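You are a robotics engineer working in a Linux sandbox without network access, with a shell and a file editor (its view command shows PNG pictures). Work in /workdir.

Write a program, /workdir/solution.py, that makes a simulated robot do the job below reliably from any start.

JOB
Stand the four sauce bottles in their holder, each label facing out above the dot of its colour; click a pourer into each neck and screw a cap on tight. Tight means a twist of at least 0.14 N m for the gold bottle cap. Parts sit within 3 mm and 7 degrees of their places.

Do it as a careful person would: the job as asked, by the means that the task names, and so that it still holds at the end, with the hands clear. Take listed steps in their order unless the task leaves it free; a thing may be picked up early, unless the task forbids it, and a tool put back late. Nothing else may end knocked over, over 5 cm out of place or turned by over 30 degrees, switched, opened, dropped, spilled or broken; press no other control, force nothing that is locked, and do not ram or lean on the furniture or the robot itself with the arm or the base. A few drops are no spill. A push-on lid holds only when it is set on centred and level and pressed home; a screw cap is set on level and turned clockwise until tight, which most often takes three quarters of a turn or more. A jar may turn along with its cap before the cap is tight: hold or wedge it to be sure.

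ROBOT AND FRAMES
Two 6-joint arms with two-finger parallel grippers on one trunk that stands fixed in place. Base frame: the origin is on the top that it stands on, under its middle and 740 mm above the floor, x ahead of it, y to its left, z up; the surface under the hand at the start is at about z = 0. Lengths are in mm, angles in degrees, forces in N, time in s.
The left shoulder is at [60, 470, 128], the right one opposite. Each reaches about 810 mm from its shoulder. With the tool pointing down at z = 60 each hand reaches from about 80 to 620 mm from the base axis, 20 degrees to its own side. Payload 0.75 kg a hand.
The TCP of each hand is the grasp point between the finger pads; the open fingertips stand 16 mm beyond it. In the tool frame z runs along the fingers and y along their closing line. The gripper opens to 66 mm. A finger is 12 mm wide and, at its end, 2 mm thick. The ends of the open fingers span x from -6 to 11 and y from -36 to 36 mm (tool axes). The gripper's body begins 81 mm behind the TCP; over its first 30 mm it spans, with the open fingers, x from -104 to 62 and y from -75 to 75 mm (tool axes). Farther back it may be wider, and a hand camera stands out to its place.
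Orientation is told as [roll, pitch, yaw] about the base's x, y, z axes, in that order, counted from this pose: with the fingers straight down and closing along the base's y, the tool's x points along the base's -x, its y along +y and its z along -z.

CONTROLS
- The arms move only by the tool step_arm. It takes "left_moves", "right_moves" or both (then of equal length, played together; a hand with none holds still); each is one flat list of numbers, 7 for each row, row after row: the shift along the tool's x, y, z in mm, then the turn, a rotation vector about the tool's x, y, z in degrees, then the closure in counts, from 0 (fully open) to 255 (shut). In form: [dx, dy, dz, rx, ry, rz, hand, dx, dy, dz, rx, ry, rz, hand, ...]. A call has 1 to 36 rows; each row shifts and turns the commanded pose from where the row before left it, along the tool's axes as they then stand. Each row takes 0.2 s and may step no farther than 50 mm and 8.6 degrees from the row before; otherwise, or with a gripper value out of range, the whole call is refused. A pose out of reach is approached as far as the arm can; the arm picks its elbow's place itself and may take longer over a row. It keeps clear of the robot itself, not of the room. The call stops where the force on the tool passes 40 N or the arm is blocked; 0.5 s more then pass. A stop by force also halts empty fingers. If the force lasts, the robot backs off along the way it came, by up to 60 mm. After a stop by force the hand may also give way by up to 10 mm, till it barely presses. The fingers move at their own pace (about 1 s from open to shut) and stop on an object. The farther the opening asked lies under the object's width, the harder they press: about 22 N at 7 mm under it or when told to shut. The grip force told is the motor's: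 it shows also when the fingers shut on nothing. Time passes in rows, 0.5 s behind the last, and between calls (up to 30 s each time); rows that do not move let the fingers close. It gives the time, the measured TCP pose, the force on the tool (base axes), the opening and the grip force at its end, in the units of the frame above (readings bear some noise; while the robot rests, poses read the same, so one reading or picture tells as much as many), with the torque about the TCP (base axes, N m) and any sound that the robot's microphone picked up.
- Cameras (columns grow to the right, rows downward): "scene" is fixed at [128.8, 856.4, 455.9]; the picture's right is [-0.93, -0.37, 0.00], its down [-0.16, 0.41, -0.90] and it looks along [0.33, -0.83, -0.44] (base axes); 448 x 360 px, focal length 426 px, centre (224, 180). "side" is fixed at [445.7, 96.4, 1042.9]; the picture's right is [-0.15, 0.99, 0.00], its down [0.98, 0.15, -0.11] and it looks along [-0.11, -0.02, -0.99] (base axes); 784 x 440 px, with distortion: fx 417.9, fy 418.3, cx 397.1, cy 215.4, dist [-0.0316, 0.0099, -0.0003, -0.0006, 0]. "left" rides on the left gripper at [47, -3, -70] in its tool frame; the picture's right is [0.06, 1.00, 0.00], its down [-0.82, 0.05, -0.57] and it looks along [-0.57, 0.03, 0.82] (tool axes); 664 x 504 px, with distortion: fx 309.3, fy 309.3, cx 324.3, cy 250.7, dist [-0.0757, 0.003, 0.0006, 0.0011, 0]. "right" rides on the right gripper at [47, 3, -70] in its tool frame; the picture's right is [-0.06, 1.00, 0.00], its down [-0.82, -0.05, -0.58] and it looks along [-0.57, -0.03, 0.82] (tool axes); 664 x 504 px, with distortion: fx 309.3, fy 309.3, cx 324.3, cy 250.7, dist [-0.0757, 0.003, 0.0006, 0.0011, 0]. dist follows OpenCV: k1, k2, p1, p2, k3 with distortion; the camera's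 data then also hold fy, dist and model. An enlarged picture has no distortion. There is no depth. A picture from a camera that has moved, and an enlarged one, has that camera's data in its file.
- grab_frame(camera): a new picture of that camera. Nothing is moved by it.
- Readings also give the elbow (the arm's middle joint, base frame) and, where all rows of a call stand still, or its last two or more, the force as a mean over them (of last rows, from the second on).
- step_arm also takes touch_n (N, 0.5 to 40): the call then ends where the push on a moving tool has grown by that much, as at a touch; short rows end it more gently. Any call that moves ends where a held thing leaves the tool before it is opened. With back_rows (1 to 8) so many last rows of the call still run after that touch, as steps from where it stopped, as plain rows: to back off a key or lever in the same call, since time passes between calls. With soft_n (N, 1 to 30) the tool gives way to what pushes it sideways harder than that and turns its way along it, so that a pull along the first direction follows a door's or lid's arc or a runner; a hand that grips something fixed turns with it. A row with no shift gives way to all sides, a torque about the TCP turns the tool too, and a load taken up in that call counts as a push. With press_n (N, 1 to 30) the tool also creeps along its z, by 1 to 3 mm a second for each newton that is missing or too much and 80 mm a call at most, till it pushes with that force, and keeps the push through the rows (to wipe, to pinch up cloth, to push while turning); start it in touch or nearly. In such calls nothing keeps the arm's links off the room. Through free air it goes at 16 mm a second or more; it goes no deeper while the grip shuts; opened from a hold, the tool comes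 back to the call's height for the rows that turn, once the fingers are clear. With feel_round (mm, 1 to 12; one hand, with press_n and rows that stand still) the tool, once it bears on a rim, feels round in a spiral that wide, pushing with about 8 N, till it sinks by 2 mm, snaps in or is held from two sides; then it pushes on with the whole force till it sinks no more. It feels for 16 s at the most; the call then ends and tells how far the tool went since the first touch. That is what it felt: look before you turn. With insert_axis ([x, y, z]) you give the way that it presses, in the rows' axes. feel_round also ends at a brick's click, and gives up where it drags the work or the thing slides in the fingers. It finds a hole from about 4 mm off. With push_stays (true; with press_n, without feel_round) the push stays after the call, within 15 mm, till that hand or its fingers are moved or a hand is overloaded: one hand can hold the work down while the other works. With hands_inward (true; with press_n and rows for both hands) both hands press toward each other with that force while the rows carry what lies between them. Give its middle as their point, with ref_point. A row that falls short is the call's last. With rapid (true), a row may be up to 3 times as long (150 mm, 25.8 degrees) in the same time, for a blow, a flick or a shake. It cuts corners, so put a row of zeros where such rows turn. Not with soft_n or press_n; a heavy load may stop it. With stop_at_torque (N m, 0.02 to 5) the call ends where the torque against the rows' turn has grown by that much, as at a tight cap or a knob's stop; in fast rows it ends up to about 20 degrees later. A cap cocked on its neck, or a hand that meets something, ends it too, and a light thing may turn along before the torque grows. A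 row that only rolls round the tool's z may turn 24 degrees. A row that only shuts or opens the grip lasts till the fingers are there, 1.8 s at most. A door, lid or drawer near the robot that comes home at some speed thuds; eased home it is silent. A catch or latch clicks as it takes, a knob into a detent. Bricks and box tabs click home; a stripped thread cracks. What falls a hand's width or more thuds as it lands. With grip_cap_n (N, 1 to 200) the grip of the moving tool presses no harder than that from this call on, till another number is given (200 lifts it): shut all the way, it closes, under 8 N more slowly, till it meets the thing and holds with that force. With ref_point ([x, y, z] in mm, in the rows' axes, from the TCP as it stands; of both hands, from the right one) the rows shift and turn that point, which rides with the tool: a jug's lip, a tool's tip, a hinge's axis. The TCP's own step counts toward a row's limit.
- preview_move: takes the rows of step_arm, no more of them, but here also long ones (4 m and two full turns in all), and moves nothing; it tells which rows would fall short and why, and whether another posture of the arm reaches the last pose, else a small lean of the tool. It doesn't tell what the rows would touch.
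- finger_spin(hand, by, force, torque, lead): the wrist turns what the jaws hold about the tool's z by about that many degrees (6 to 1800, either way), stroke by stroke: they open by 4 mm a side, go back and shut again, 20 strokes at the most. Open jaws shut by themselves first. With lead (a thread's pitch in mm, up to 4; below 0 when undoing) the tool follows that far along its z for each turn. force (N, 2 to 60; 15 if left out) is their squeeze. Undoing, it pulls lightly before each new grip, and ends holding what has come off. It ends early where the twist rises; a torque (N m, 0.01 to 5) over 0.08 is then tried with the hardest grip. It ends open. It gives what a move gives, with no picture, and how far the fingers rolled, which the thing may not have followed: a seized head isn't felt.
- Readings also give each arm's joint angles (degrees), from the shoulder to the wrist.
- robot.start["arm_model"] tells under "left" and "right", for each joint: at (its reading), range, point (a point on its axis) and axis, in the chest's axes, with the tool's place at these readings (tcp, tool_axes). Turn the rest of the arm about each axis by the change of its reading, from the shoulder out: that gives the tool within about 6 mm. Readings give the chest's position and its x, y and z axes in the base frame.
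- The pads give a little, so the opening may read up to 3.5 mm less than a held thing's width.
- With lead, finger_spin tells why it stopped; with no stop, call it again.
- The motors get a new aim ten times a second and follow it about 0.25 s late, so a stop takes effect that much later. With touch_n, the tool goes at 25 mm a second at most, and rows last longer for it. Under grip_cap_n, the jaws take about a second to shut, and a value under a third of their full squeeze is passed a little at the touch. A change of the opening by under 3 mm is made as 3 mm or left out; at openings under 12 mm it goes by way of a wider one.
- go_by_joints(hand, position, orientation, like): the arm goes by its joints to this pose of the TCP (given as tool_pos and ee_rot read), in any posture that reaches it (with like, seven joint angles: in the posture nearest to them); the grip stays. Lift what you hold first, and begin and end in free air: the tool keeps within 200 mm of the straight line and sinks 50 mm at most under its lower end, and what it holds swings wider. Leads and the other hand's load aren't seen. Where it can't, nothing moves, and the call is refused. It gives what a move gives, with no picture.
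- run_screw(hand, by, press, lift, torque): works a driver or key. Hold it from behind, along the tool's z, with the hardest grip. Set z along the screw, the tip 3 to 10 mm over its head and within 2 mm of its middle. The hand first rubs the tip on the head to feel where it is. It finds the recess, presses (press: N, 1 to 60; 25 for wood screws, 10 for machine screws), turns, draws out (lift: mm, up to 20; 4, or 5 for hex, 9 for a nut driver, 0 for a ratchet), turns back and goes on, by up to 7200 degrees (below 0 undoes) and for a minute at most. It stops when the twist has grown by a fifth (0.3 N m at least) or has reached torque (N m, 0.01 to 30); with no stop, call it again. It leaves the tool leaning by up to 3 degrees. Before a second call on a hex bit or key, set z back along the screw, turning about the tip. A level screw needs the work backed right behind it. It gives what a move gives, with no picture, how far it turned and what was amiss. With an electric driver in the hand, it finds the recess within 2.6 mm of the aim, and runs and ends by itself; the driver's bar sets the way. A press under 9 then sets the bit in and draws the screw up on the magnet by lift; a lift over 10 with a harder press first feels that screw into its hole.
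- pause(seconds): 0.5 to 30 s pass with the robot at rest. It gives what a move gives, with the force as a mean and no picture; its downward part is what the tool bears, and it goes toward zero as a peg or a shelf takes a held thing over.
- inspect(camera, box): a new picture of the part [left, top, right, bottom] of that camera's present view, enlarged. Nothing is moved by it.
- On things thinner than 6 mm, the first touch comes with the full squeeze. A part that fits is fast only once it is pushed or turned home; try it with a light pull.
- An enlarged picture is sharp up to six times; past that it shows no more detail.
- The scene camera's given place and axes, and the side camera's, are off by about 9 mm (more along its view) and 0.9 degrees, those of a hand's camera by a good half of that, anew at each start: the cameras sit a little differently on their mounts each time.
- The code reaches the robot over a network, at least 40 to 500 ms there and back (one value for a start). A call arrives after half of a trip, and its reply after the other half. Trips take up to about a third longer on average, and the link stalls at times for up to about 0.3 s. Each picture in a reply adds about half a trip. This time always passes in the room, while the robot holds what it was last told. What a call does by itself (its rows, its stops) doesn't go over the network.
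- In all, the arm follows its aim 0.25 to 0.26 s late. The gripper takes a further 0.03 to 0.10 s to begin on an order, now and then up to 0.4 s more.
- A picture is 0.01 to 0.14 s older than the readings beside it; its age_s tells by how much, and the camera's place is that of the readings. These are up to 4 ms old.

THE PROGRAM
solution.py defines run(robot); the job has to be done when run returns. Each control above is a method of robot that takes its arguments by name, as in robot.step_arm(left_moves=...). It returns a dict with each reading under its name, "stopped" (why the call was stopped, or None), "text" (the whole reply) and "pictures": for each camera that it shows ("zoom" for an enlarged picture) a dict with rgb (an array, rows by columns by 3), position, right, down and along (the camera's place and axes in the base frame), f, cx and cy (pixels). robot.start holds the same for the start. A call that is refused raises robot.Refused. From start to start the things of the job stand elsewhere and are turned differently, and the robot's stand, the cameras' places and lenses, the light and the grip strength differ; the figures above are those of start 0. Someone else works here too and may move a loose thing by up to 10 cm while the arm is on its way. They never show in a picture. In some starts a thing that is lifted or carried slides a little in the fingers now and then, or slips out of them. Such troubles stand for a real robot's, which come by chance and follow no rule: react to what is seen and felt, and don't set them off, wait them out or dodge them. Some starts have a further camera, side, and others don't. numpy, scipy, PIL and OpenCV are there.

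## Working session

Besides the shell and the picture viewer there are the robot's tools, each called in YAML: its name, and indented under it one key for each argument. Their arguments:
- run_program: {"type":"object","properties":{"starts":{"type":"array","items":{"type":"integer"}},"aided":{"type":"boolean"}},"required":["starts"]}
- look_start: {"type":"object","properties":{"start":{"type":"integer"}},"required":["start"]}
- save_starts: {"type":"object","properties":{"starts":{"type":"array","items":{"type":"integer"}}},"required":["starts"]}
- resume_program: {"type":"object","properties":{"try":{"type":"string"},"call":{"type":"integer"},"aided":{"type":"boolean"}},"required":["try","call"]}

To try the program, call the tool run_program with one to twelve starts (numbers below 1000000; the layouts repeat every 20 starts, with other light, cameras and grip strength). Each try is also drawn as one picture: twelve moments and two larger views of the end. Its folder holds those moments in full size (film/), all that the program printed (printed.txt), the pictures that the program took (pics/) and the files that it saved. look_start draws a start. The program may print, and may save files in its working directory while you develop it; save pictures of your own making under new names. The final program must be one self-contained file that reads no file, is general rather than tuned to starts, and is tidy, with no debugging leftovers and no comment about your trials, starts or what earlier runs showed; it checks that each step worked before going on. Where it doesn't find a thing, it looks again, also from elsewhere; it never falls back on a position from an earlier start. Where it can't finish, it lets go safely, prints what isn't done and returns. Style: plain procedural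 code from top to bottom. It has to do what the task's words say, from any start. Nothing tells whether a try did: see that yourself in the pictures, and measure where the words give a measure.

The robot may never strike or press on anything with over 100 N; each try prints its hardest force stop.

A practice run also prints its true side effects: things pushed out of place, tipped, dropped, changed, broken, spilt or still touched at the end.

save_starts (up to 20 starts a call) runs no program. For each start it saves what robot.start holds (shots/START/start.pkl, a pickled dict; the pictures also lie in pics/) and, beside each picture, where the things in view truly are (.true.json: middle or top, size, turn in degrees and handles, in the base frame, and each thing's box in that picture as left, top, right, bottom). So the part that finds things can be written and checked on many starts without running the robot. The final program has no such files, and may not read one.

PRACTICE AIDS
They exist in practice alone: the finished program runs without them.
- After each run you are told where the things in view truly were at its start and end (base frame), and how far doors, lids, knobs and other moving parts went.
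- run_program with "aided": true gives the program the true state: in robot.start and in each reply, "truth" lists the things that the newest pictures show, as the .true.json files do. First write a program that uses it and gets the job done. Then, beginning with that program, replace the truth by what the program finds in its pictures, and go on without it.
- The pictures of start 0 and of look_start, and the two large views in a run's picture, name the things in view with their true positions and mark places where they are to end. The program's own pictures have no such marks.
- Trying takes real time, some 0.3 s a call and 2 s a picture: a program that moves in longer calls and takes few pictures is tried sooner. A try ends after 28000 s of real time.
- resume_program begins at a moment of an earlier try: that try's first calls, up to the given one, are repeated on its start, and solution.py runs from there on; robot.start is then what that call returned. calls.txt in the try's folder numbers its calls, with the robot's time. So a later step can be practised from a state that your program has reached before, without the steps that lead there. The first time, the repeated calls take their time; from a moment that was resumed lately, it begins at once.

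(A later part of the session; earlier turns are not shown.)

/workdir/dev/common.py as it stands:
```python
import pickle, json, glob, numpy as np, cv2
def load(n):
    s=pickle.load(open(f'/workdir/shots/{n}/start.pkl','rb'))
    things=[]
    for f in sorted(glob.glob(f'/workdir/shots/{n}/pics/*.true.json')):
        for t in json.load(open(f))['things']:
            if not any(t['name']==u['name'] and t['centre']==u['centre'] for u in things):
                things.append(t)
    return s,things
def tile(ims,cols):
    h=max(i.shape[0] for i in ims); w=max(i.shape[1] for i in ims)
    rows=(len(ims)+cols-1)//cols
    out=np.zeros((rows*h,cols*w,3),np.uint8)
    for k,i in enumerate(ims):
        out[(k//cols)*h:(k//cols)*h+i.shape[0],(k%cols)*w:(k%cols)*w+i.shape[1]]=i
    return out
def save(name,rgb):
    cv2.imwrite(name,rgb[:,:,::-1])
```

```bash
cd /workdir && cat src/f_job.py
```

```text
# ---------------------------------------------------------------- keeping track

def on_holder(job, thing):
    return thing.kind in SEATS and gap_to(job.holder, np.r_[thing.p[:2], 0][None])[0] < 0


def loose_parts(job, kind):
    fitted = [slot.parts[kind] for slot in job.slots if kind in slot.parts]
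    return [thing for thing in job.things if thing.kind == kind and not any(thing is other for other in fitted)]


def shift_holder(job, p, yaw):
    """Give the holder a new pose; what stands in it goes along."""
    holder, carried = job.holder, [arm.load for arm in job.arms]
    for thing in job.things:
        if on_holder(job, thing) and not any(thing is other for other in carried):
            thing.p, thing.yaw = p + about_z(yaw - holder.yaw) @ (thing.p - holder.p), thing.yaw + yaw - holder.yaw
    holder.p, holder.yaw = p, yaw


def locate(job, view, thing, reach, rise=0.):
    """Correct a thing's pose from a view."""
    if thing is job.holder:
        fit = fit_outline(view, holder_outline, thing.p * [1, 1, 0], about_z(thing.yaw),
                          [reach, reach, 2, .005, .005, .05], (12, 8, 5, 3, 2, 2))
        if fit and fit.count > 35:
            unseen = fit.R[:, 0] * (np.sum(abs(fit.points[:, 1]) < POCKET_HALF - 1) < 8)
            return shift_holder(job, fit.p - unseen * (unseen @ (fit.p - thing.p)),
                                thing.yaw + wrap(bearing(fit.R[:, 0]) - thing.yaw))
    else:
        fit = seek_part(view, thing.kind, thing.p, reach, rise)
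        if fit:
            thing.p = fit.p
            if thing.kind == 'bottle' and not on_holder(job, thing):
                turned = wrap(bottle_yaw([view], fit.p) - thing.yaw, np.pi / 2)
                thing.yaw += turned
                if abs(turned) > 12 * DEG and label_is_known(thing):
                    thing.faces, thing.tint = np.zeros(4), None
                    raise Trouble('a bottle has been turned')
            return None
    raise Lost(f'a {thing.kind} is not where it was')


def locate_neighbours(job, view, thing):
    for other in job.things:
        if other.kind in SEATS and other is not thing and not on_holder(job, other) and apart(other.p, thing.p) < 140:
            fit = seek_part(view, other.kind, other.p, 10)
            if fit and fit.score > .7:
                other.p = fit.p


def take_stock(job, views):
    """List the loose parts anew from pictures of the whole table; looks again from elsewhere if some are missing."""
    kept = [thing for thing in job.things if thing.kind not in SEATS or on_holder(job, thing)]
    wanted = {kind: len(POCKETS) - sum(thing.kind == kind for thing in kept) for kind in SEATS}
    found = spot_parts(views, kept)
    if any(sum(part.kind == kind for part in found) < count for kind, count in wanted.items()):
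        more = [hide_fingers(view) for view in scan(job, .4)]
        found += spot_parts(more, kept + found)
    for part in (part for kind, count in wanted.items() for part in [part for part in found if part.kind == kind][:count]):
        for old in job.things:
            turned = wrap(part.yaw - old.yaw, np.pi / 2)
            if old.kind == part.kind == 'bottle' and apart(old.p, part.p) < 8 and abs(turned) < 8 * DEG:
                part.yaw, part.faces, part.tint = old.yaw, old.faces, old.tint
        kept.append(part)
    job.things = kept


def look_over(job):
    """Find the holder and the loose parts again."""
    views = [hide_fingers(view) for view in scan(job)]
    fits = spot_holder(views, .04, 60)
    if fits:
        turned = np.median([wrap(bearing(fit.R[:, 0]) - job.holder.yaw, np.pi) for fit in fits])
        shift_holder(job, np.median([fit.p for fit in fits], 0) * [1, 1, 0], job.holder.yaw + turned)
    take_stock(job, views)


# ---------------------------------------------------------------- taking and leaving

PAD = np.array([3., 0., 11.])


def holds(arm):
    return abs(arm.width - arm.held_width) < 4.5


def load_pose(arm):
    p, R = tool_pose(arm)
    return p + R @ arm.grip.p, bearing((R @ arm.grip.R)[:, 0])


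def load_tilt(arm):
    return np.arccos(min((tool_pose(arm)[1] @ arm.grip.R)[2, 2], 1))


def measure_load(arm, view):
    """Correct the pose of the held part in the hand from a view; tells whether it was seen."""
    kind, grip, (p, R) = arm.load.kind, arm.grip, tool_pose(arm)
    if not holds(arm):
        raise Lost(f'a {kind} has slipped out of the fingers')
    own = about_y(np.arctan2(grip.R[0, 2], grip.R[2, 2]))
    foot = own.T @ (grip.p - PAD)
    fit = kind in SEATS and seek_held(view, kind, p + R @ PAD, R @ own, foot, 5 if kind == 'pourer' else 14)
    if fit:
        arm.grip = Record(p=R.T @ (fit.p + fit.R @ foot - p), R=R.T @ fit.R @ own.T @ grip.R)
    return bool(fit)


def close_in(job, arm, thing, grip, yaw):
    """From just above a thing, put the fingers round it and shut them."""
    at, R = hand_pose(grip, thing.p, yaw)
    move_to(arm, at, R)
    trim(arm, PAD, at + R @ PAD, 1.2, 1.5 if thing.kind == 'pourer' else 3)
    set_opening(arm, 0)
    arm.held_width = HOLDS[thing.kind].width
    if not holds(arm):
        raise Lost(f'the fingers missed a {thing.kind}')
    p, actual = tool_pose(arm)
    swung, shift = about_y(turn_vector(actual.T @ R)[1]), actual.T @ (at + R @ PAD - p) - PAD
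    arm.grip = Record(p=PAD + shift * [1, 0, 1] + swung @ (grip.p - PAD), R=swung @ grip.R)


def pick_up(job, way):
    arm, thing, hold = way.arm, way.thing, HOLDS[way.thing.kind]

    def yaw():
        return thing.yaw if thing.kind in ('bottle', 'holder') else way.yaw

    make_way(job, arm)
    arm.opening = 66.
    travel(job, arm, way_down(arm, way.grip, thing.p, yaw(), hold.far))
    view = hide_fingers(snap(arm))
    locate(job, view, thing, 18)
    locate_neighbours(job, view, thing)
    if rate_grip(job, arm, thing.kind, way.grip, thing.p, yaw(), [thing]) == np.inf:
        raise Trouble(f'there is no room for the hand at a {thing.kind}')
    at, R = hand_pose(way.grip, thing.p, yaw())
    arm.opening = hold.opening
    move_to(arm, at - R[:, 2] * hold.near, R, FAST / 2)
    locate(job, hide_fingers(snap(arm), arm.width), thing, 6, 2.5)
    close_in(job, arm, thing, way.grip, yaw())
    arm.load = thing


def carry_to(job, arm, p, yaw, height):
    """Bring the held thing to this height above a place."""
    path = way_down(arm, arm.grip, p + UP * height, yaw) or way_down(arm, arm.grip, p, yaw, height)
    if path is None:
        raise Trouble(f'a place is out of the {arm.name} arm\'s reach')
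    travel(job, arm, path)


def lower_to(arm, p, yaw, free=True):
    move_to(arm, *hand_pose(arm.grip, p, yaw), free=free)


def let_go(arm, opening):
    """Open the fingers and draw back a little, so that the hand does not sink as its push is released."""
    if arm.load is not None:
        arm.load.p, arm.load.yaw = load_pose(arm)
    arm.load, arm.opening = None, opening
    step(arm, [[0, 0, back, 0, 0, 0] for back in (-6 if arm.command is None else -4, 0, 0, 0, 0, -16, -16)])
    arm.command = None


def set_down(job, arm, spot, yaw):
    thing = arm.load
    carry_to(job, arm, spot, yaw, 35)
    measure_load(arm, snap(arm))
    lower_to(arm, spot + 12 * UP, yaw)
    lower_to(arm, spot - UP, yaw, free=False)
    let_go(arm, HOLDS[thing.kind].opening)
    thing.p[2] = 0
    rise(job, arm)
    if not label_is_known(thing):
        thing.tint = None


def relay(job, things, takers):
    """Set the first of these things that can be fetched down where one of its takers can grip it from straight above."""
    for thing, arms in zip(things, takers):
        plan = plan_relay(job, thing, arms)
        if plan:
            pick_up(job, plan[0])
            return set_down(job, plan[0].arm, *plan[1:])
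    raise Lost(f'no way was found to fetch a {things[0].kind}')


def bring_holder_in_reach(job):
    """Move the holder, if need be, to where a hand can turn over each slot."""
    stations = plan_holder(job)
    if not stations:
        return
    goal, job.things = stations[-1], job.things + stations
    try:
        for thing in in_the_way(job, stations):
            relay(job, [thing], [job.arms])
    finally:
        job.things = job.things[:-len(stations)]
    way = plan_holder_grip(job, goal)
    if way is None:
        raise Trouble('no way was found to move the holder')
    pick_up(job, way)
    arm = way.arm
    for station in [job.holder] + stations:
        move_to(arm, *hand_pose(arm.grip, station.p + 6 * UP, station.yaw), free=False)
    lower_to(arm, goal.p - UP, goal.yaw, free=False)
    let_go(arm, HOLDS['holder'].opening)
    rise(job, arm)
    locate(job, hide_fingers(snap(arm), arm.width), job.holder, 10)
    if min(slack(arms_for(job, slot)[0], slot_place(job, slot, 'cap')) for slot in job.slots) < 3:
        raise Trouble('the holder is still out of reach')


# ---------------------------------------------------------------- the three steps

def sight_pocket(job, arm, slot):
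    """Carry a bottle to beside its pocket, where it does not hide the holder, and see where the pocket is."""
    seat, yaw = slot_place(job, slot, 'bottle'), job.holder.yaw

    def room(p):
        path = way_down(arm, arm.grip, p, yaw, 140)
        return min(slack(arm, p), room_along(job, arm, path, arm.width)) if path else -np.inf

    across = hand_pose(arm.grip, seat, yaw)[1][:, 1]
    carry_to(job, arm, max(seat + 75 * across, seat - 75 * across, key=room), yaw, 140)
    view = snap(arm)
    measure_load(arm, view)
    locate(job, view, job.holder, 10)
    return slot_place(job, slot, 'bottle')


def stands_over(arm, seat):
    """How high the held part stands over its seat; infinite if it is askew or cannot be seen."""
    upright = measure_load(arm, snap(arm)) and load_tilt(arm) < 8 * DEG
    return load_pose(arm)[0][2] - seat[2] if upright else np.inf


def sink_bottle(job, arm, seat):
    """Lower a bottle into its pocket, feeling round for it if it stays on the rim; tells whether it went in."""
    carry_to(job, arm, seat, job.holder.yaw, 80)
    lower_to(arm, seat + 36 * UP, job.holder.yaw)
    measure_load(arm, snap(arm))
    trim(arm, arm.grip.p, seat + 34 * UP, 1, 5)
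    lower_to(arm, seat - 2 * UP, job.holder.yaw, free=False)
    height = stands_over(arm, seat)
    if 6 < height < np.inf:
        step(arm, np.zeros((10, 6)), press_n=12, feel_round=4)
        height = stands_over(arm, seat)
    return height < 6


def stand_bottle(job, way, slot):
    arm, bottle = way.arm, way.thing
    pick_up(job, way)
    if not sink_bottle(job, arm, sight_pocket(job, arm, slot)):
        raise Lost('a bottle does not go into its pocket')
    seat = slot_place(job, slot, 'bottle')
    let_go(arm, 54)
    rise(job, arm)
    bottle.p = seat
    locate(job, hide_fingers(snap(arm), arm.width), bottle, 6)
    bottle.faces = np.array([.25, 0, 0, 0])
    read_label(job, bottle)
    if abs(wrap(bottle.yaw - job.holder.yaw)) > 40 * DEG:
        raise Trouble('a label does not face out')
    bottle.p, bottle.yaw = seat, job.holder.yaw
    slot.parts['bottle'] = bottle


def unwound_yaw(arm, p):
    """The hand's yaw over a place at which the wrist has its longest clockwise turn ahead."""
    return inverse(arm, np.r_[p[:2], 150], downward(0))[5] - arm.joint_errors[5] + 160 * DEG


def hold_over(job, arm, base, height):
    """Centre the held part this high above its seat on another part; gives the seat and the yaw."""
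    yaw = unwound_yaw(arm, base.p)
    rise_to_seat = UP * (SEATS[arm.load.kind] - SEATS[base.kind])
    carry_to(job, arm, base.p + rise_to_seat - 24 * heading(yaw), yaw, 50)
    view = snap(arm)
    measure_load(arm, view)
    locate(job, view, base, 14, 2)
    seat = base.p + rise_to_seat
    lower_to(arm, seat + 42 * UP, yaw)
    lower_to(arm, seat + height * UP, yaw)
    measure_load(arm, snap(arm))
    trim(arm, arm.grip.p, seat + height * UP, .7, 2.5)
    return seat, yaw


def press_pourer(job, arm, bottle):
    """Press the held pourer into a neck; tells whether it clicked or is seen to be home."""
    seat, _ = hold_over(job, arm, bottle, 14)
    for force in (20, 28):
        if 'snap' in str(step(arm, np.zeros((10, 6)), press_n=force, feel_round=3).get('heard')):
            return True
    return stands_over(arm, seat) < 1.5


def click_pourer(job, way, slot):
    arm, pourer, bottle = way.arm, way.thing, slot.parts['bottle']
    pick_up(job, way)
    if not any(press_pourer(job, arm, bottle) for _ in range(2)):
        raise Trouble('a pourer does not click home')
    let_go(arm, 40)
    find_command(arm)
    locate(job, hide_fingers(snap(arm), arm.width), pourer, 8, 8)
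    if pourer.p[2] > bottle.p[2] + SEATS['pourer'] - SEATS['bottle'] + 4:
        raise Trouble('a pourer is not home')
    slot.parts['pourer'] = pourer


def roll(arm, angle, rate, lead=0., **options):
    """Turn the hand about its own axis, rate at most in a row, going lead along it for each turn."""
    count = int(np.clip(np.ceil(abs(angle) / rate), 1, 36))
    reply = step(arm, [[0, 0, lead * angle / count / (2 * np.pi), 0, 0, angle / count / DEG]] * count, **options)
    arm.command = None
    return reply


def twist(arm):
    """One clockwise stroke with a cap in the fingers; tells whether the cap then stands a firm twist."""
    reply = roll(arm, 152 * DEG - arm.q[5], 9 * DEG, 3, stop_at_torque=.25)
    torques = [reply[arm.name + '_ft_torque'][2]]
    if reply['stopped'] or torques[0] > .17:
        while len(torques) < 4 and max(torques) < .3:
            torques.append(step(arm, [[0, 0, 0, 0, 0, 2]] * 2 + [[0] * 6] * 2)[arm.name + '_ft_torque'][2])
        roll(arm, -3 * DEG, 3 * DEG)
    return max(torques) > .21


def regrip_cap(job, arm, cap, wrist):
    """Let go of a cap, turn the wrist to this reading above it and see where the cap is."""
    cap.p = load_pose(arm)[0]
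    let_go(arm, 48)
    roll(arm, wrist - arm.q[5], 23 * DEG)
    find_command(arm)
    locate(job, hide_fingers(snap(arm), arm.width), cap, 5, 9)


def grip_cap(job, arm, cap):
    close_in(job, arm, cap, make_grip('cap'), bearing(tool_pose(arm)[1][:, 0]))


def set_cap_on(job, way, slot):
    arm = way.arm
    pick_up(job, way)
    seat, yaw = hold_over(job, arm, slot.parts['pourer'], 20)
    lower_to(arm, seat + 7 * UP, yaw, free=False)
    slot.parts['cap'], arm.load = way.thing, None
    screw_tight(job, arm, slot)


def resume_cap(job, slot):
    """Take hold again of a cap that sits on its neck, and screw it on."""
    cap = slot.parts['cap']
    arm = max(job.arms, key=lambda arm: slack(arm, cap.p))
    make_way(job, arm)
    arm.opening = 48
    travel(job, arm, way_down(arm, make_grip('cap'), cap.p, unwound_yaw(arm, cap.p), 40))
    locate(job, hide_fingers(snap(arm), arm.width), cap, 10, 9)
    grip_cap(job, arm, cap)
    screw_tight(job, arm, slot)


def screw_tight(job, arm, slot):
    cap, home = slot.parts['cap'], slot.parts['pourer'].p[2] + SEATS['cap'] - SEATS['pourer']
    for _ in range(9):
        tight = twist(arm)
        regrip_cap(job, arm, cap, -160 * DEG)
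        if tight and cap.p[2] < home + 4:
            return
        if tight:
            roll(arm, 150 * DEG - arm.q[5], 23 * DEG)
            find_command(arm)
            grip_cap(job, arm, cap)
            roll(arm, -160 * DEG - arm.q[5], 12 * DEG, 3)
            regrip_cap(job, arm, cap, -160 * DEG)
        grip_cap(job, arm, cap)
    raise Trouble('a cap does not come tight')


# ---------------------------------------------------------------- the job

STEPS = {'bottle': stand_bottle, 'pourer': click_pourer, 'cap': set_cap_on}
PATIENCE = 8


def pair_up(job, kind, slots):
    """Which loose part may go to which of these slots."""
    parts = loose_parts(job, kind)
    if kind != 'bottle':
        return list(product(parts, slots))
    for bottle in parts:
        if bottle.tint is None:
            read_label(job, bottle)
    parts = [bottle for bottle in parts if bottle.tint is not None]
    return min((list(zip(parts, order)) for order in permutations(slots, len(parts))), default=[],
               key=lambda pairs: sum(np.linalg.norm(bottle.tint - SAUCE_TINTS[slot.colour]) for bottle, slot in pairs))


def advance(job, kind, slots):
    """Fit a part of this kind at one of these slots, or bring one nearer."""
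    for slot in slots:
        if kind in slot.parts:
            resume_cap(job, slot)
            return slot.done.append(kind)
    pairs = pair_up(job, kind, slots)
    if not pairs:
        raise Lost(f'no {kind} was found')
    options = [(plan_direct(job, part, slot), slot) for part, slot in pairs if kind != 'bottle' or label_is_known(part)]
    options = [(way, slot) for way, slot in options if way]
    if not options:
        pairs.sort(key=lambda pair: min(apart(pair[0].p, arm.shoulder) for arm in arms_for(job, pair[1])))
        return relay(job, [part for part, _ in pairs], [arms_for(job, slot) for _, slot in pairs])
    way, slot = min(options, key=lambda option: option[0].cost + apart(option[0].thing.p, option[0].arm.shoulder) / 80)
    STEPS[kind](job, way, slot)
    return slot.done.append(kind)


def free_hands(job):
    """Set down what a hand still holds, and lift both hands clear."""
    for arm in job.arms:
        if arm.load is not None and arm.load is not job.holder and holds(arm):
            found = plan_spot(job, arm, arm.load, arm.grip, *free_spots(job, arm.load, [arm]))
            if found:
                set_down(job, arm, *found)
        if arm.opening == 0:
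            let_go(arm, min(arm.width + 16, 66))
        rise(job, arm)


def persist(job, action, *arguments):
    """Do an action; after a trouble get ready to try again. Tells whether it went well."""
    try:
        if job.unsettled:
            free_hands(job)
        if job.lost:
            look_over(job)
        job.unsettled = job.lost = False
        action(job, *arguments)
        return True
    except (Trouble, job.refused) as trouble:
        job.troubles.append(str(trouble))
        for arm in job.arms:
            arm.failed.append(arm.q)
        dropped = any(arm.load is not None and not holds(arm) for arm in job.arms)
        job.unsettled, job.lost = True, job.lost or dropped or isinstance(trouble, Lost)
        return False


def get_bearings(job):
    views = [hide_fingers(view) for view in survey(job)]
    job.things += spot_leaflet(views[:12])
    take_stock(job, views[:12])
    read_dots(job, views)


def park_both(job):
    for arm in job.arms:
        arm.opening = 66.
        park(job, arm)


def run(robot):
    arms = [make_arm(robot, 'left', 1), make_arm(robot, 'right', -1)]
    body = [make_thing('post', (0, 0, 0))] + [make_thing('shoulder', arm.shoulder * [1, 1, 0]) for arm in arms]
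    job = Record(arms=arms, things=body, slots=[], troubles=[], unsettled=False, lost=False, refused=robot.Refused)
    for action in (get_bearings, bring_holder_in_reach):
        any(persist(job, action) for _ in range(3))
    for level, kind in enumerate(STEPS):
        limit = len(job.troubles) + PATIENCE
        while len(job.troubles) < limit and any(len(slot.done) == level for slot in job.slots):
            persist(job, advance, kind, [slot for slot in job.slots if len(slot.done) == level])
    job.lost = False
    any(persist(job, park_both) for _ in range(3))
    undone = [f'the {kind} at the {COLOURS[slot.colour]} dot' for slot in job.slots for kind in STEPS if kind not in slot.done]
    if undone or not job.slots:
        print('Not done:', ', '.join(undone) or 'everything', '- last trouble:', job.troubles[-1])
    else:
        print('Done: four bottles stand in the holder, with pourers clicked in and caps tight.')
```

```bash
cd /workdir && cat dev/t_drop.py dev/data.py dev/watch.py dev/spy.py dev/build.py; ls -la /tmp/drop_019* dev runs | head -120
```

```text
# ---- practice only: drop parts to see how they come to rest
def drop_things(job, counts):
    rng = np.random.default_rng(int(abs(job.holder.p[0]) * 100))
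    for kind, count in counts:
        for thing in [t for t in job.things if t.kind == kind][::-1]:
            if count == 0: break
            ways = [w for arm in job.arms for w in ways_to_pick(job, arm, thing, 0.)[:1]]
            if not ways: continue
            way = min(ways, key=lambda w: w.cost); arm = way.arm
            try:
                pick_up(job, way)
                spots, flaws = free_spots(job, thing, [arm])
                gaps = np.min([gap_to(o, spots + UP * 10) for o in job.things if o is not thing], 0)
                spot = spots[np.argmax(np.minimum(gaps, 90) + np.minimum(slack(arm, spots), 90) + rng.random(len(spots)) * 25)]
                yaw = best_yaw(job, arm, kind, arm.grip, spot, [thing])[1]
                height = rng.uniform(70, 130)
                carry_to(job, arm, spot, yaw, height)
                p, R = tool_pose(arm); tilt = rng.choice([0, 25, 50] if kind != 'bottle' else [35, 50]) * DEG
                for sign in (1, -1):
                    q = joints_for(arm, p, R @ about_y(sign * tilt))
                    if q is not None: follow(arm, list(subdivide([arm.q, q], 5 * DEG)[1:])); break
                arm.load = None; set_opening(arm, 66); arm.robot.pause(seconds=2); arm.command = None
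                view = look_down(job, arm, spot, 300, ALL_ROUND[np.argsort(abs(ALL_ROUND - np.pi))])
                t = truth_near(kind, spot); thing.p = t.p * [1, 1, 0]; count -= 1
                note('DROPPED', kind, 'from', height, tilt / DEG, spot, '->', t.p, 'tilt', t.tilt, 'yaw', t.yaw / DEG)
                for aside in (-.5, .5):
                    look_down(job, arm, thing.p, 280, ALL_ROUND[np.argsort(abs(ALL_ROUND - np.pi))], aside)
            except Trouble as e:
                note('trouble', e); free_hands(job); look_over(job)
def plain_run(robot):
    arms = [make_arm(robot, 'left', 1), make_arm(robot, 'right', -1)]
    body = [make_thing('post', (0, 0, 0))] + [make_thing('shoulder', arm.shoulder * [1, 1, 0]) for arm in arms]
    job = Record(arms=arms, things=body, slots=[], troubles=[], unsettled=False, lost=False, refused=robot.Refused)
    persist(job, get_bearings)
    persist(job, drop_things, (('pourer', 4), ('cap', 4), ('bottle', 2)))
    note('SCAN'); scan(job); note('SCAN'); scan(job, .4)
    persist(job, park_both)
import sys,glob,json,pickle,os,re
sys.path.insert(0,'/workdir/dev')
for f in sorted(glob.glob('/workdir/src/*.py')): exec(compile(open(f).read(),f,'exec'))
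from common import tile,save
np.set_printoptions(precision=2,suppress=True,linewidth=220)
def note(*a): pass
KINDS = {'holder': 'holder', 'sauce bottle': 'bottle', 'pourer': 'pourer', 'cap': 'cap', 'leaflet': 'leaflet'}
def true_things(truth, shift=0):
    out = []
    for t in truth or []:
        kind = [v for k, v in KINDS.items() if t['name'].endswith(k)]
        if not kind: continue
        th = make_thing(kind[0], np.r_[t['centre'][:2], t['foot_top_z'][0]] + shift, t['yaw'] * DEG); th.name = t['name']; th.tilt = t['tilt']; th.raw=t
        if th.kind == 'leaflet': th.yaw += np.pi / 2; th.p -= heading(th.yaw) * 96
        out.append(th)
    return out
def read_picture(f):
    j=json.load(open(f[:-4]+'.json')); j['rgb']=cv2.imread(f)[:,:,::-1].copy()
    for k in ('position','right','down','along'): j[k]=np.array(j[k],float)
    return j
def load_run(run,only=None):
    """views of a run, calibrated as at its end"""
    d=f'/workdir/runs/{run}/'; job=pickle.load(open(d+'ck_end.pkl','rb')); C=pickle.load(open(d+'calls.pkl','rb'))
    fs=[f for f in sorted(glob.glob(d+'pics/*.png'),key=lambda f:int(os.path.basename(f).split('_')[0])) if not os.path.basename(f).startswith('000')]
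    P=[c for c in C if c[1] in ('grab_frame','inspect')]; fs=fs[len(fs)-len(P):]
    arms={a.name:a for a in job.arms}; views=[]; k=0
    for c in C:
        if 'left_tool_pos' in c[3]:
            for a in job.arms: take_readings(a,c[3])
        if c[1] in ('grab_frame','inspect'):
            f=fs[k]; k+=1
            if c[2]['camera'] not in arms or (only is not None and c[0] not in only): continue
            v=make_view(arms[c[2]['camera']],read_picture(f)); v.n=c[0]; v.file=f; v.zoom=c[1]=='inspect'; v.width=v.arm.width; v.kw=c[2]
            v.truth=true_things(c[3].get('truth'),getattr(job,'shift',0)); views.append(v)
    return job,views
def crop(view,centre,half,size=400,overlay=(),gain=110):
    """picture round a 3D point, half in mm, with polylines"""
    c=project(view,centre); s=size/2/(half*view.f[0]/np.linalg.norm(centre-view.p))
    M=np.array([[s,0,size/2-s*c[0]],[0,s,size/2-s*c[1]]]); raw=cv2.imread(view.file)[:,:,::-1] if hasattr(view,'file') else np.clip(view.rgb*gain,0,255).astype('u1')
    im=cv2.warpAffine(np.ascontiguousarray(raw),M,(size,size),flags=cv2.INTER_CUBIC)
    for pts,col in overlay:
        px=project(view,pts) if pts.shape[-1]==3 else pts
        for u in px*s+M[:,2]:
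            if np.isfinite(u).all() and abs(u).max()<5000: cv2.circle(im,(int(u[0]*16),int(u[1]*16)),20,col,-1,cv2.LINE_AA,4)
    return im
def ring(p,r,h,n=40,R=np.eye(3)):
    a=np.arange(n)*2*np.pi/n; return p+np.column_stack([r*np.cos(a),r*np.sin(a),h+0*a])@R.T

def cached(run):
    f=f'/tmp/cache_{run}.pkl'
    return load_run(run)
RUNS=lambda pat:[os.path.basename(d) for d in sorted(glob.glob('/workdir/runs/'+pat))]

# ---- logging only: compares the program's own estimates with the truth
KINDS = {'holder': 'holder', 'sauce bottle': 'bottle', 'pourer': 'pourer', 'cap': 'cap', 'leaflet': 'leaflet'}
W = Record(job=None, shift=np.zeros(3))
def truth_near(kind, p):
    c = [t for t in SPY[0].truth or [] if any(t['name'].endswith(k) and v == kind for k, v in KINDS.items())]
    if not c: return None
    def foot(t): return np.r_[t['centre'][:2], t['foot_top_z'][0]] + W.shift
    t = min(c, key=lambda t: np.linalg.norm(foot(t) - p))
    return Record(p=foot(t), yaw=t['yaw'] * DEG, tilt=t['tilt'], name=t['name'])
def versus(kind, p, yaw=None):
    t = truth_near(kind, p)
    if t is None: return ''
    return 'err %s tilt %s' % ((p - t.p).round(1), t.tilt) + ('' if yaw is None or kind in ('cap', 'pourer') else ' dyaw %.0f' % (wrap(yaw - t.yaw) / DEG))
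def watch(name, before=None, after=None):
    f = globals()[name]
    def g(*a, **k):
        if before: before(*a, **k)
        r = f(*a, **k)
        if after: after(r, *a, **k)
        return r
    globals()[name] = g
    for key, value in STEPS.items():
        if value is f: STEPS[key] = g
def after_survey(r, job):
    h = [t for c in SPY[0].calls for t in c[3].get('truth') or [] if t['name'].endswith('holder')]
    if h: W.shift = job.shift = job.holder.p - np.r_[h[0]['centre'][:2], 0]
    note('survey', job.holder.p, job.holder.yaw / DEG, 'shift', W.shift)
watch('survey', after=after_survey)
watch('take_stock', after=lambda r, job, views: note('stock', ' '.join('%s(%.0f,%.0f)' % (t.kind[0], *t.p[:2]) for t in job.things)))
watch('read_dots', after=lambda r, job, views: note('dots', job.holder.yaw / DEG, [s.colour for s in job.slots]))
watch('read_label', after=lambda r, job, b: note('label', b.p, b.faces, b.tint, versus('bottle', b.p, b.yaw)))
watch('pick_up', before=lambda job, w: note('PICK', w.thing.kind, w.arm.name, w.thing.p, 'lean %.0f cost %.0f' % (np.arcsin(np.hypot(*w.grip.R[2, :2])) / DEG, w.cost)))
watch('set_down', before=lambda job, arm, spot, yaw: note('SET DOWN', spot))
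watch('seek_outline', after=lambda r, *a: setattr(W, 'score', r and round(float(r.score), 2)))
watch('fit_outline', after=lambda r, *a: setattr(W, 'count', r and (int(r.count), round(float(r.share), 2))))
watch('locate', after=lambda r, job, view, t, reach, rise=0: note('  locate', t.kind, t.p, W.count if t.kind == 'holder' else W.score, versus(t.kind, t.p, t.yaw)))
watch('seek_held', after=lambda r, *a: setattr(W, 'score', r and round(float(r.score), 2)))
watch('measure_load', after=lambda r, arm, view: note('  in hand', arm.grip.p, 'lean %.1f' % (load_tilt(arm) / DEG), W.score, 'w', arm.width, 'at', load_pose(arm)[0], versus(arm.load.kind, *load_pose(arm))))
watch('trim', before=lambda *a: setattr(W, 'n', SPY[0].n), after=lambda r, *a: note('  trim', r, SPY[0].n - W.n))
watch('close_in', after=lambda r, job, arm, *a: note('  closed', arm.width, SPY[0].calls[-1][3][arm.name + '_grasp_force']))
watch('let_go', before=lambda arm, o: note('  let go at', load_pose(arm)[0] if hasattr(arm, 'grip') else '', SPY[0].calls[-1][3].get(arm.name + '_force')))
def after_step(r, arm, rows, **k):
    if r['stopped'] or r.get('heard') or k or (len(rows) == 4 and rows[0][5] == 2):
        note('  step', k, 'roll %.0f' % (arm.q[5] / DEG), 'foot', load_pose(arm)[0] if hasattr(arm, 'grip') else '', 'tq %.2f' % r[arm.name + '_ft_torque'][2], 'w', arm.width, brief(r)[:330])
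watch('step', after=after_step)
def after_persist(ok, job, action, *a):
    if not ok: note('TROUBLE', job.troubles[-1], getattr(W, 'score', None), getattr(W, 'count', None))
    clock = [c[3]['clock'] for c in SPY[0].calls if 'clock' in c[3]]
    note('== done', [len(s.done) for s in job.slots], 'clock', clock[-1] if clock else 0)
    checkpoint(job, '')
def before_persist(job, *a):
    if W.job is None and 'RESUME_AT' in globals():
        vars(job).update(vars(pickle.loads(base64.b64decode(RESUME_STATE)))); job.refused = SPY[0].Refused; W.shift = getattr(job, 'shift', W.shift)
        for arm in job.arms: arm.robot = SPY[0]; take_readings(arm, SPY[0].start)
        globals()['get_bearings'] = lambda job: None
    W.job = SPY[0].job = job
watch('persist', before=before_persist, after=after_persist)
if 'RESUME_FLAG' in globals(): get_bearings = lambda job: None
def state_of(job):
    c = Record(**{k: v for k, v in vars(job).items() if k != 'refused'}); robots = [a.robot for a in job.arms]
    for a in job.arms: a.robot = None
    s = pickle.dumps(c)
    for a, r in zip(job.arms, robots): a.robot = r
    return s
def checkpoint(job, tag):
    last = [c for c in SPY[0].calls if 'left_tool_pos' in c[3]]
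    if last: open('ck_%d.pkl' % last[-1][0], 'wb').write(state_of(job))
PATIENCE = 3
plain_run = run
def run(robot):
    spy = Spy(robot, globals().get('RESUME_AT', 0)); SPY.append(spy)
    try:
        plain_run(spy)
    except Exception:
        note(traceback.format_exc()); print(traceback.format_exc())
    print('troubles:', W.job.troubles)
    dump(W.job)

import pickle, time, traceback, base64
T0 = time.time()
np.set_printoptions(precision=2, suppress=True, linewidth=200)
class Spy:
    def __init__(s, robot, first=0):
        s.r = robot; s.start = robot.start; s.Refused = robot.Refused; s.n = first; s.calls = []; s.truth = robot.start.get('truth'); s.job = None
    def __getattr__(s, name):
        def f(**kw):
            t0 = time.time(); r = getattr(s.r, name)(**kw); s.n += 1; r['wall'] = time.time() - t0
            if r.get('pictures'): s.truth = r.get('truth')
            st = {a.name: (None if a.command is None else a.command.copy(), a.extra_lag.copy()) for a in s.job.arms} if s.job else None
            s.calls.append((s.n, name, kw, {k: v for k, v in r.items() if k not in ('pictures', 'scene', 'side', 'left', 'right')}, st))
            return r
        return f
SPY = []
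def note(*a):
    def fmt(x):
        if isinstance(x, (float, np.floating)): return '%.2f' % x
        if isinstance(x, (list, tuple)): return '[' + ' '.join(fmt(y) for y in x) + ']'
        return str(x)
    open('say.txt', 'a').write('%d ' % (SPY[0].n if SPY else 0) + ' '.join(fmt(x) for x in a) + '\n')
def brief(reply):
    keep = [l for l in reply['text'].split('\n') if not any(l.startswith(k) for k in ('left_', 'right_', 'chest', 'clock', 'truth', 'left joints', 'right joints'))]
    return ' | '.join(keep)[:600]
def state_of(job):
    robots = [a.robot for a in job.arms]; views = job.views
    for a in job.arms: a.robot = None
    job.views = []
    s = pickle.dumps(job)
    for a, r in zip(job.arms, robots): a.robot = r
    job.views = views
    return s
def checkpoint(job, tag):
    SPY[0].pause(seconds=.5)
    open('ck_%d.pkl' % SPY[0].n, 'wb').write(state_of(job)); note('CHECKPOINT', tag)
def dump(job):
    pickle.dump(SPY[0].calls, open('calls.pkl', 'wb')); open('ck_end.pkl', 'wb').write(state_of(job))
    note('real', time.time() - T0, 'cpu', time.process_time())
def begin(robot):
    first = globals().get('RESUME_AT', 0)
    spy = Spy(robot, first); SPY.append(spy)
    if first:
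        job = pickle.loads(base64.b64decode(RESUME_STATE))
        for a in job.arms: a.robot = spy; take_readings(a, spy.start)
    else:
        job = Record(arms=[make_arm(spy, 'left', 1), make_arm(spy, 'right', -1)], views=[], things=[make_thing('post', (0, 0, 0))])
    spy.job = job
    return job
import sys,base64
# build.py file... [--ck runs/x/ck_N.pkl]
a=sys.argv[1:];ck=None
if '--ck' in a: i=a.index('--ck');ck=a[i+1];a=a[:i]+a[i+2:]
s=''.join(('\nRESUME_FLAG=1\n' if ck and 'watch' in f else '')+open('/workdir/'+f).read() for f in a)
if ck: s+='\nRESUME_AT=%s\nRESUME_STATE=%r\n'%(ck.split('_')[-1][:-4],base64.b64encode(open(ck,'rb').read()))
compile(s,'solution.py','exec');open('/workdir/solution.py','w').write(s)
-rw-r--r--  1 agent agent 187201707 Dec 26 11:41 /tmp/drop_019_start0.pkl
-rw-r--r--  1 agent agent 144936903 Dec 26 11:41 /tmp/drop_019_start14.pkl
-rw-r--r--  1 agent agent 124802708 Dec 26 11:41 /tmp/drop_019_start18.pkl
-rw-r--r--  1 agent agent 163047169 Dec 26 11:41 /tmp/drop_019_start3.pkl
-rw-r--r--  1 agent agent 124807159 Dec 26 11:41 /tmp/drop_019_start36.pkl
-rw-r--r--  1 agent agent 144932702 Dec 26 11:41 /tmp/drop_019_start9.pkl

dev:
total 14496
drwxr-xr-x 3 agent agent     4096 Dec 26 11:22 .
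drwxr-xr-x 9 agent agent     4096 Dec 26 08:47 ..
-rw-r--r-- 1 agent agent     1746 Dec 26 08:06 aid.py
-rw-r--r-- 1 agent agent      429 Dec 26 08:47 build.py
-rw-r--r-- 1 agent agent     1683 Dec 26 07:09 cal_m9.pkl
-rw-r--r-- 1 agent agent     1797 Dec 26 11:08 close.py
-rw-r--r-- 1 agent agent      746 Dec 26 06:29 common.py
-rw-r--r-- 1 agent agent     3009 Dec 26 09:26 data.py
-rw-r--r-- 1 agent agent     1920 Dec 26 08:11 e10.py
-rw-r--r-- 1 agent agent      768 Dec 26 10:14 e11.py
-rw-r--r-- 1 agent agent     1366 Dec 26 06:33 e2.py
-rw-r--r-- 1 agent agent     2253 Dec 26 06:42 e3.py
-rw-r--r-- 1 agent agent     1635 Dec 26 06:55 e4.py
-rw-r--r-- 1 agent agent     4557 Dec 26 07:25 e5.py
-rw-r--r-- 1 agent agent     1546 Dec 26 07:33 e6.py
-rw-r--r-- 1 agent agent     1631 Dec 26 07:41 e7.py
-rw-r--r-- 1 agent agent     3447 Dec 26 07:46 e8.py
-rw-r--r-- 1 agent agent     1937 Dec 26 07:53 e9.py
-rw-r--r-- 1 agent agent      326 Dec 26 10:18 ed.py
-rw-r--r-- 1 agent agent      736 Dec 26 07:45 f1.py
-rw-r--r-- 1 agent agent     2044 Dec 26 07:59 f2.py
-rw-r--r-- 1 agent agent      794 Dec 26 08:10 f3.py
-rw-r--r-- 1 agent agent 10709587 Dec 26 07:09 fing.pkl
-rw-r--r-- 1 agent agent     2535 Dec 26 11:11 geo.py
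-rw-r--r-- 1 agent agent     4188 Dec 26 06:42 kin.py
-rw-r--r-- 1 agent agent     1145 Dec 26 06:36 m1.py
-rw-r--r-- 1 agent agent     1245 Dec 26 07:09 m10.py
-rw-r--r-- 1 agent agent     1894 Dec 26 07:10 m11.py
-rw-r--r-- 1 agent agent     1071 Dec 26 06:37 m2.py
-rw-r--r-- 1 agent agent     1193 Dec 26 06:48 m3.py
-rw-r--r-- 1 agent agent     2173 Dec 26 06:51 m4.py
-rw-r--r-- 1 agent agent     1117 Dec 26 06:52 m5.py
-rw-r--r-- 1 agent agent     1717 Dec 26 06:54 m6.py
-rw-r--r-- 1 agent agent      889 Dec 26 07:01 m7.py
-rw-r--r-- 1 agent agent     1512 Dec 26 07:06 m8.py
-rw-r--r-- 1 agent agent     1626 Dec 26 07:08 m9.py
-rw-r--r-- 1 agent agent     2526 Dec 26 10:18 mock.py
-rw-r--r-- 1 agent agent     2937 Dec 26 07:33 ops0.py
-rw-r--r-- 1 agent agent     1266 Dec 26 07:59 plot.py
-rw-r--r-- 1 agent agent   979909 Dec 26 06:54 poses_004_start3.pkl
-rw-r--r-- 1 agent agent  1011381 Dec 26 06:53 poses_005_start11.pkl
-rw-r--r-- 1 agent agent   941871 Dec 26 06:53 poses_005_start16.pkl
-rw-r--r-- 1 agent agent   983110 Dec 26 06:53 poses_005_start4.pkl
-rw-r--r-- 1 agent agent     2360 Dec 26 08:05 spy.py
drwxr-xr-x 2 agent agent     4096 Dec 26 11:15 src_018
-rw-r--r-- 1 agent agent     2183 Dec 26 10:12 stats.py
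-rw-r--r-- 1 agent agent     1156 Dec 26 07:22 t1.py
-rw-r--r-- 1 agent agent     1957 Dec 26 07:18 t2.py
-rw-r--r-- 1 agent agent      966 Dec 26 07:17 t3.py
-rw-r--r-- 1 agent agent     2475 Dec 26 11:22 t_drop.py
-rw-r--r-- 1 agent agent     6340 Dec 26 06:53 vis0.py
-rw-r--r-- 1 agent agent     5015 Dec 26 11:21 watch.py

runs:
total 248
drwxr-xr-x 62 agent agent 4096 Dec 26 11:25 .
drwxr-xr-x  9 agent agent 4096 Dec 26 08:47 ..
drwxr-xr-x  4 agent agent 4096 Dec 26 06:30 002_start0
drwxr-xr-x  4 agent agent 4096 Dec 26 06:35 003_start5
drwxr-xr-x  4 agent agent 4096 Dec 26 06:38 004_start11
drwxr-xr-x  4 agent agent 4096 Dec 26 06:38 004_start16
drwxr-xr-x  4 agent agent 4096 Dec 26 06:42 004_start3
drwxr-xr-x  4 agent agent 4096 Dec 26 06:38 004_start4
drwxr-xr-x  4 agent agent 4096 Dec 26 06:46 005_start11
drwxr-xr-x  4 agent agent 4096 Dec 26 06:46 005_start16
drwxr-xr-x  4 agent agent 4096 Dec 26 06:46 005_start4
drwxr-xr-x  4 agent agent 4096 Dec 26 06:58 006_start15
drwxr-xr-x  4 agent agent 4096 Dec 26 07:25 007_start13
drwxr-xr-x  4 agent agent 4096 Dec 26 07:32 008_start13
drwxr-xr-x  4 agent agent 4096 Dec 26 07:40 009_start13
drwxr-xr-x  4 agent agent 4096 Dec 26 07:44 010_start13
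drwxr-xr-x  4 agent agent 4096 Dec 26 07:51 011_start13
drwxr-xr-x  4 agent agent 4096 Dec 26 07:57 012_start13
drwxr-xr-x  4 agent agent 4096 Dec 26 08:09 013_start0
drwxr-xr-x  4 agent agent 4096 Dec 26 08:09 013_start1
drwxr-xr-x  4 agent agent 4096 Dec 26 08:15 014_start12
drwxr-xr-x  4 agent agent 4096 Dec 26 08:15 014_start15
drwxr-xr-x  4 agent agent 4096 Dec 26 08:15 014_start16
drwxr-xr-x  4 agent agent 4096 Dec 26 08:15 014_start17
drwxr-xr-x  4 agent agent 4096 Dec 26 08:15 014_start2
drwxr-xr-x  4 agent agent 4096 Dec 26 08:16 014_start5
drwxr-xr-x  4 agent agent 4096 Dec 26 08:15 014_start7
drwxr-xr-x  4 agent agent 4096 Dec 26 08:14 014_start9
drwxr-xr-x  4 agent agent 4096 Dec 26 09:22 015_start13
drwxr-xr-x  4 agent agent 4096 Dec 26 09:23 015_start3
drwxr-xr-x  4 agent agent 4096 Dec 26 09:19 015_start5
drwxr-xr-x  4 agent agent 4096 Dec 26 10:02 016_start0
drwxr-xr-x  4 agent agent 4096 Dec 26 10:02 016_start1
drwxr-xr-x  4 agent agent 4096 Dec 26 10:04 016_start13
drwxr-xr-x  4 agent agent 4096 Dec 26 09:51 016_start16
drwxr-xr-x  4 agent agent 4096 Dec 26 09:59 016_start17
drwxr-xr-x  4 agent agent 4096 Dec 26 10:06 016_start2
drwxr-xr-x  4 agent agent 4096 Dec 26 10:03 016_start3
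drwxr-xr-x  4 agent agent 4096 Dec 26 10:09 016_start4
drwxr-xr-x  4 agent agent 4096 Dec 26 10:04 016_start5
drwxr-xr-x  4 agent agent 4096 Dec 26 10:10 016_start6
drwxr-xr-x  4 agent agent 4096 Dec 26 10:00 016_start7
drwxr-xr-x  4 agent agent 4096 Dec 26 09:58 016_start8
drwxr-xr-x  4 agent agent 4096 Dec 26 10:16 017_start4
drwxr-xr-x  4 agent agent 4096 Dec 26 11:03 018_start10
drwxr-xr-x  4 agent agent 4096 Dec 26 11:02 018_start11
drwxr-xr-x  4 agent agent 4096 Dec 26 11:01 018_start12
drwxr-xr-x  4 agent agent 4096 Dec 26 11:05 018_start14
drwxr-xr-x  4 agent agent 4096 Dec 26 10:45 018_start15
drwxr-xr-x  4 agent agent 4096 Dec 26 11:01 018_start18
drwxr-xr-x  4 agent agent 4096 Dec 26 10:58 018_start19
drwxr-xr-x  4 agent agent 4096 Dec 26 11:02 018_start24
drwxr-xr-x  4 agent agent 4096 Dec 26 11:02 018_start26
drwxr-xr-x  4 agent agent 4096 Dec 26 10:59 018_start36
drwxr-xr-x  4 agent agent 4096 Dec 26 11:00 018_start37
drwxr-xr-x  4 agent agent 4096 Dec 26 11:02 018_start9
```

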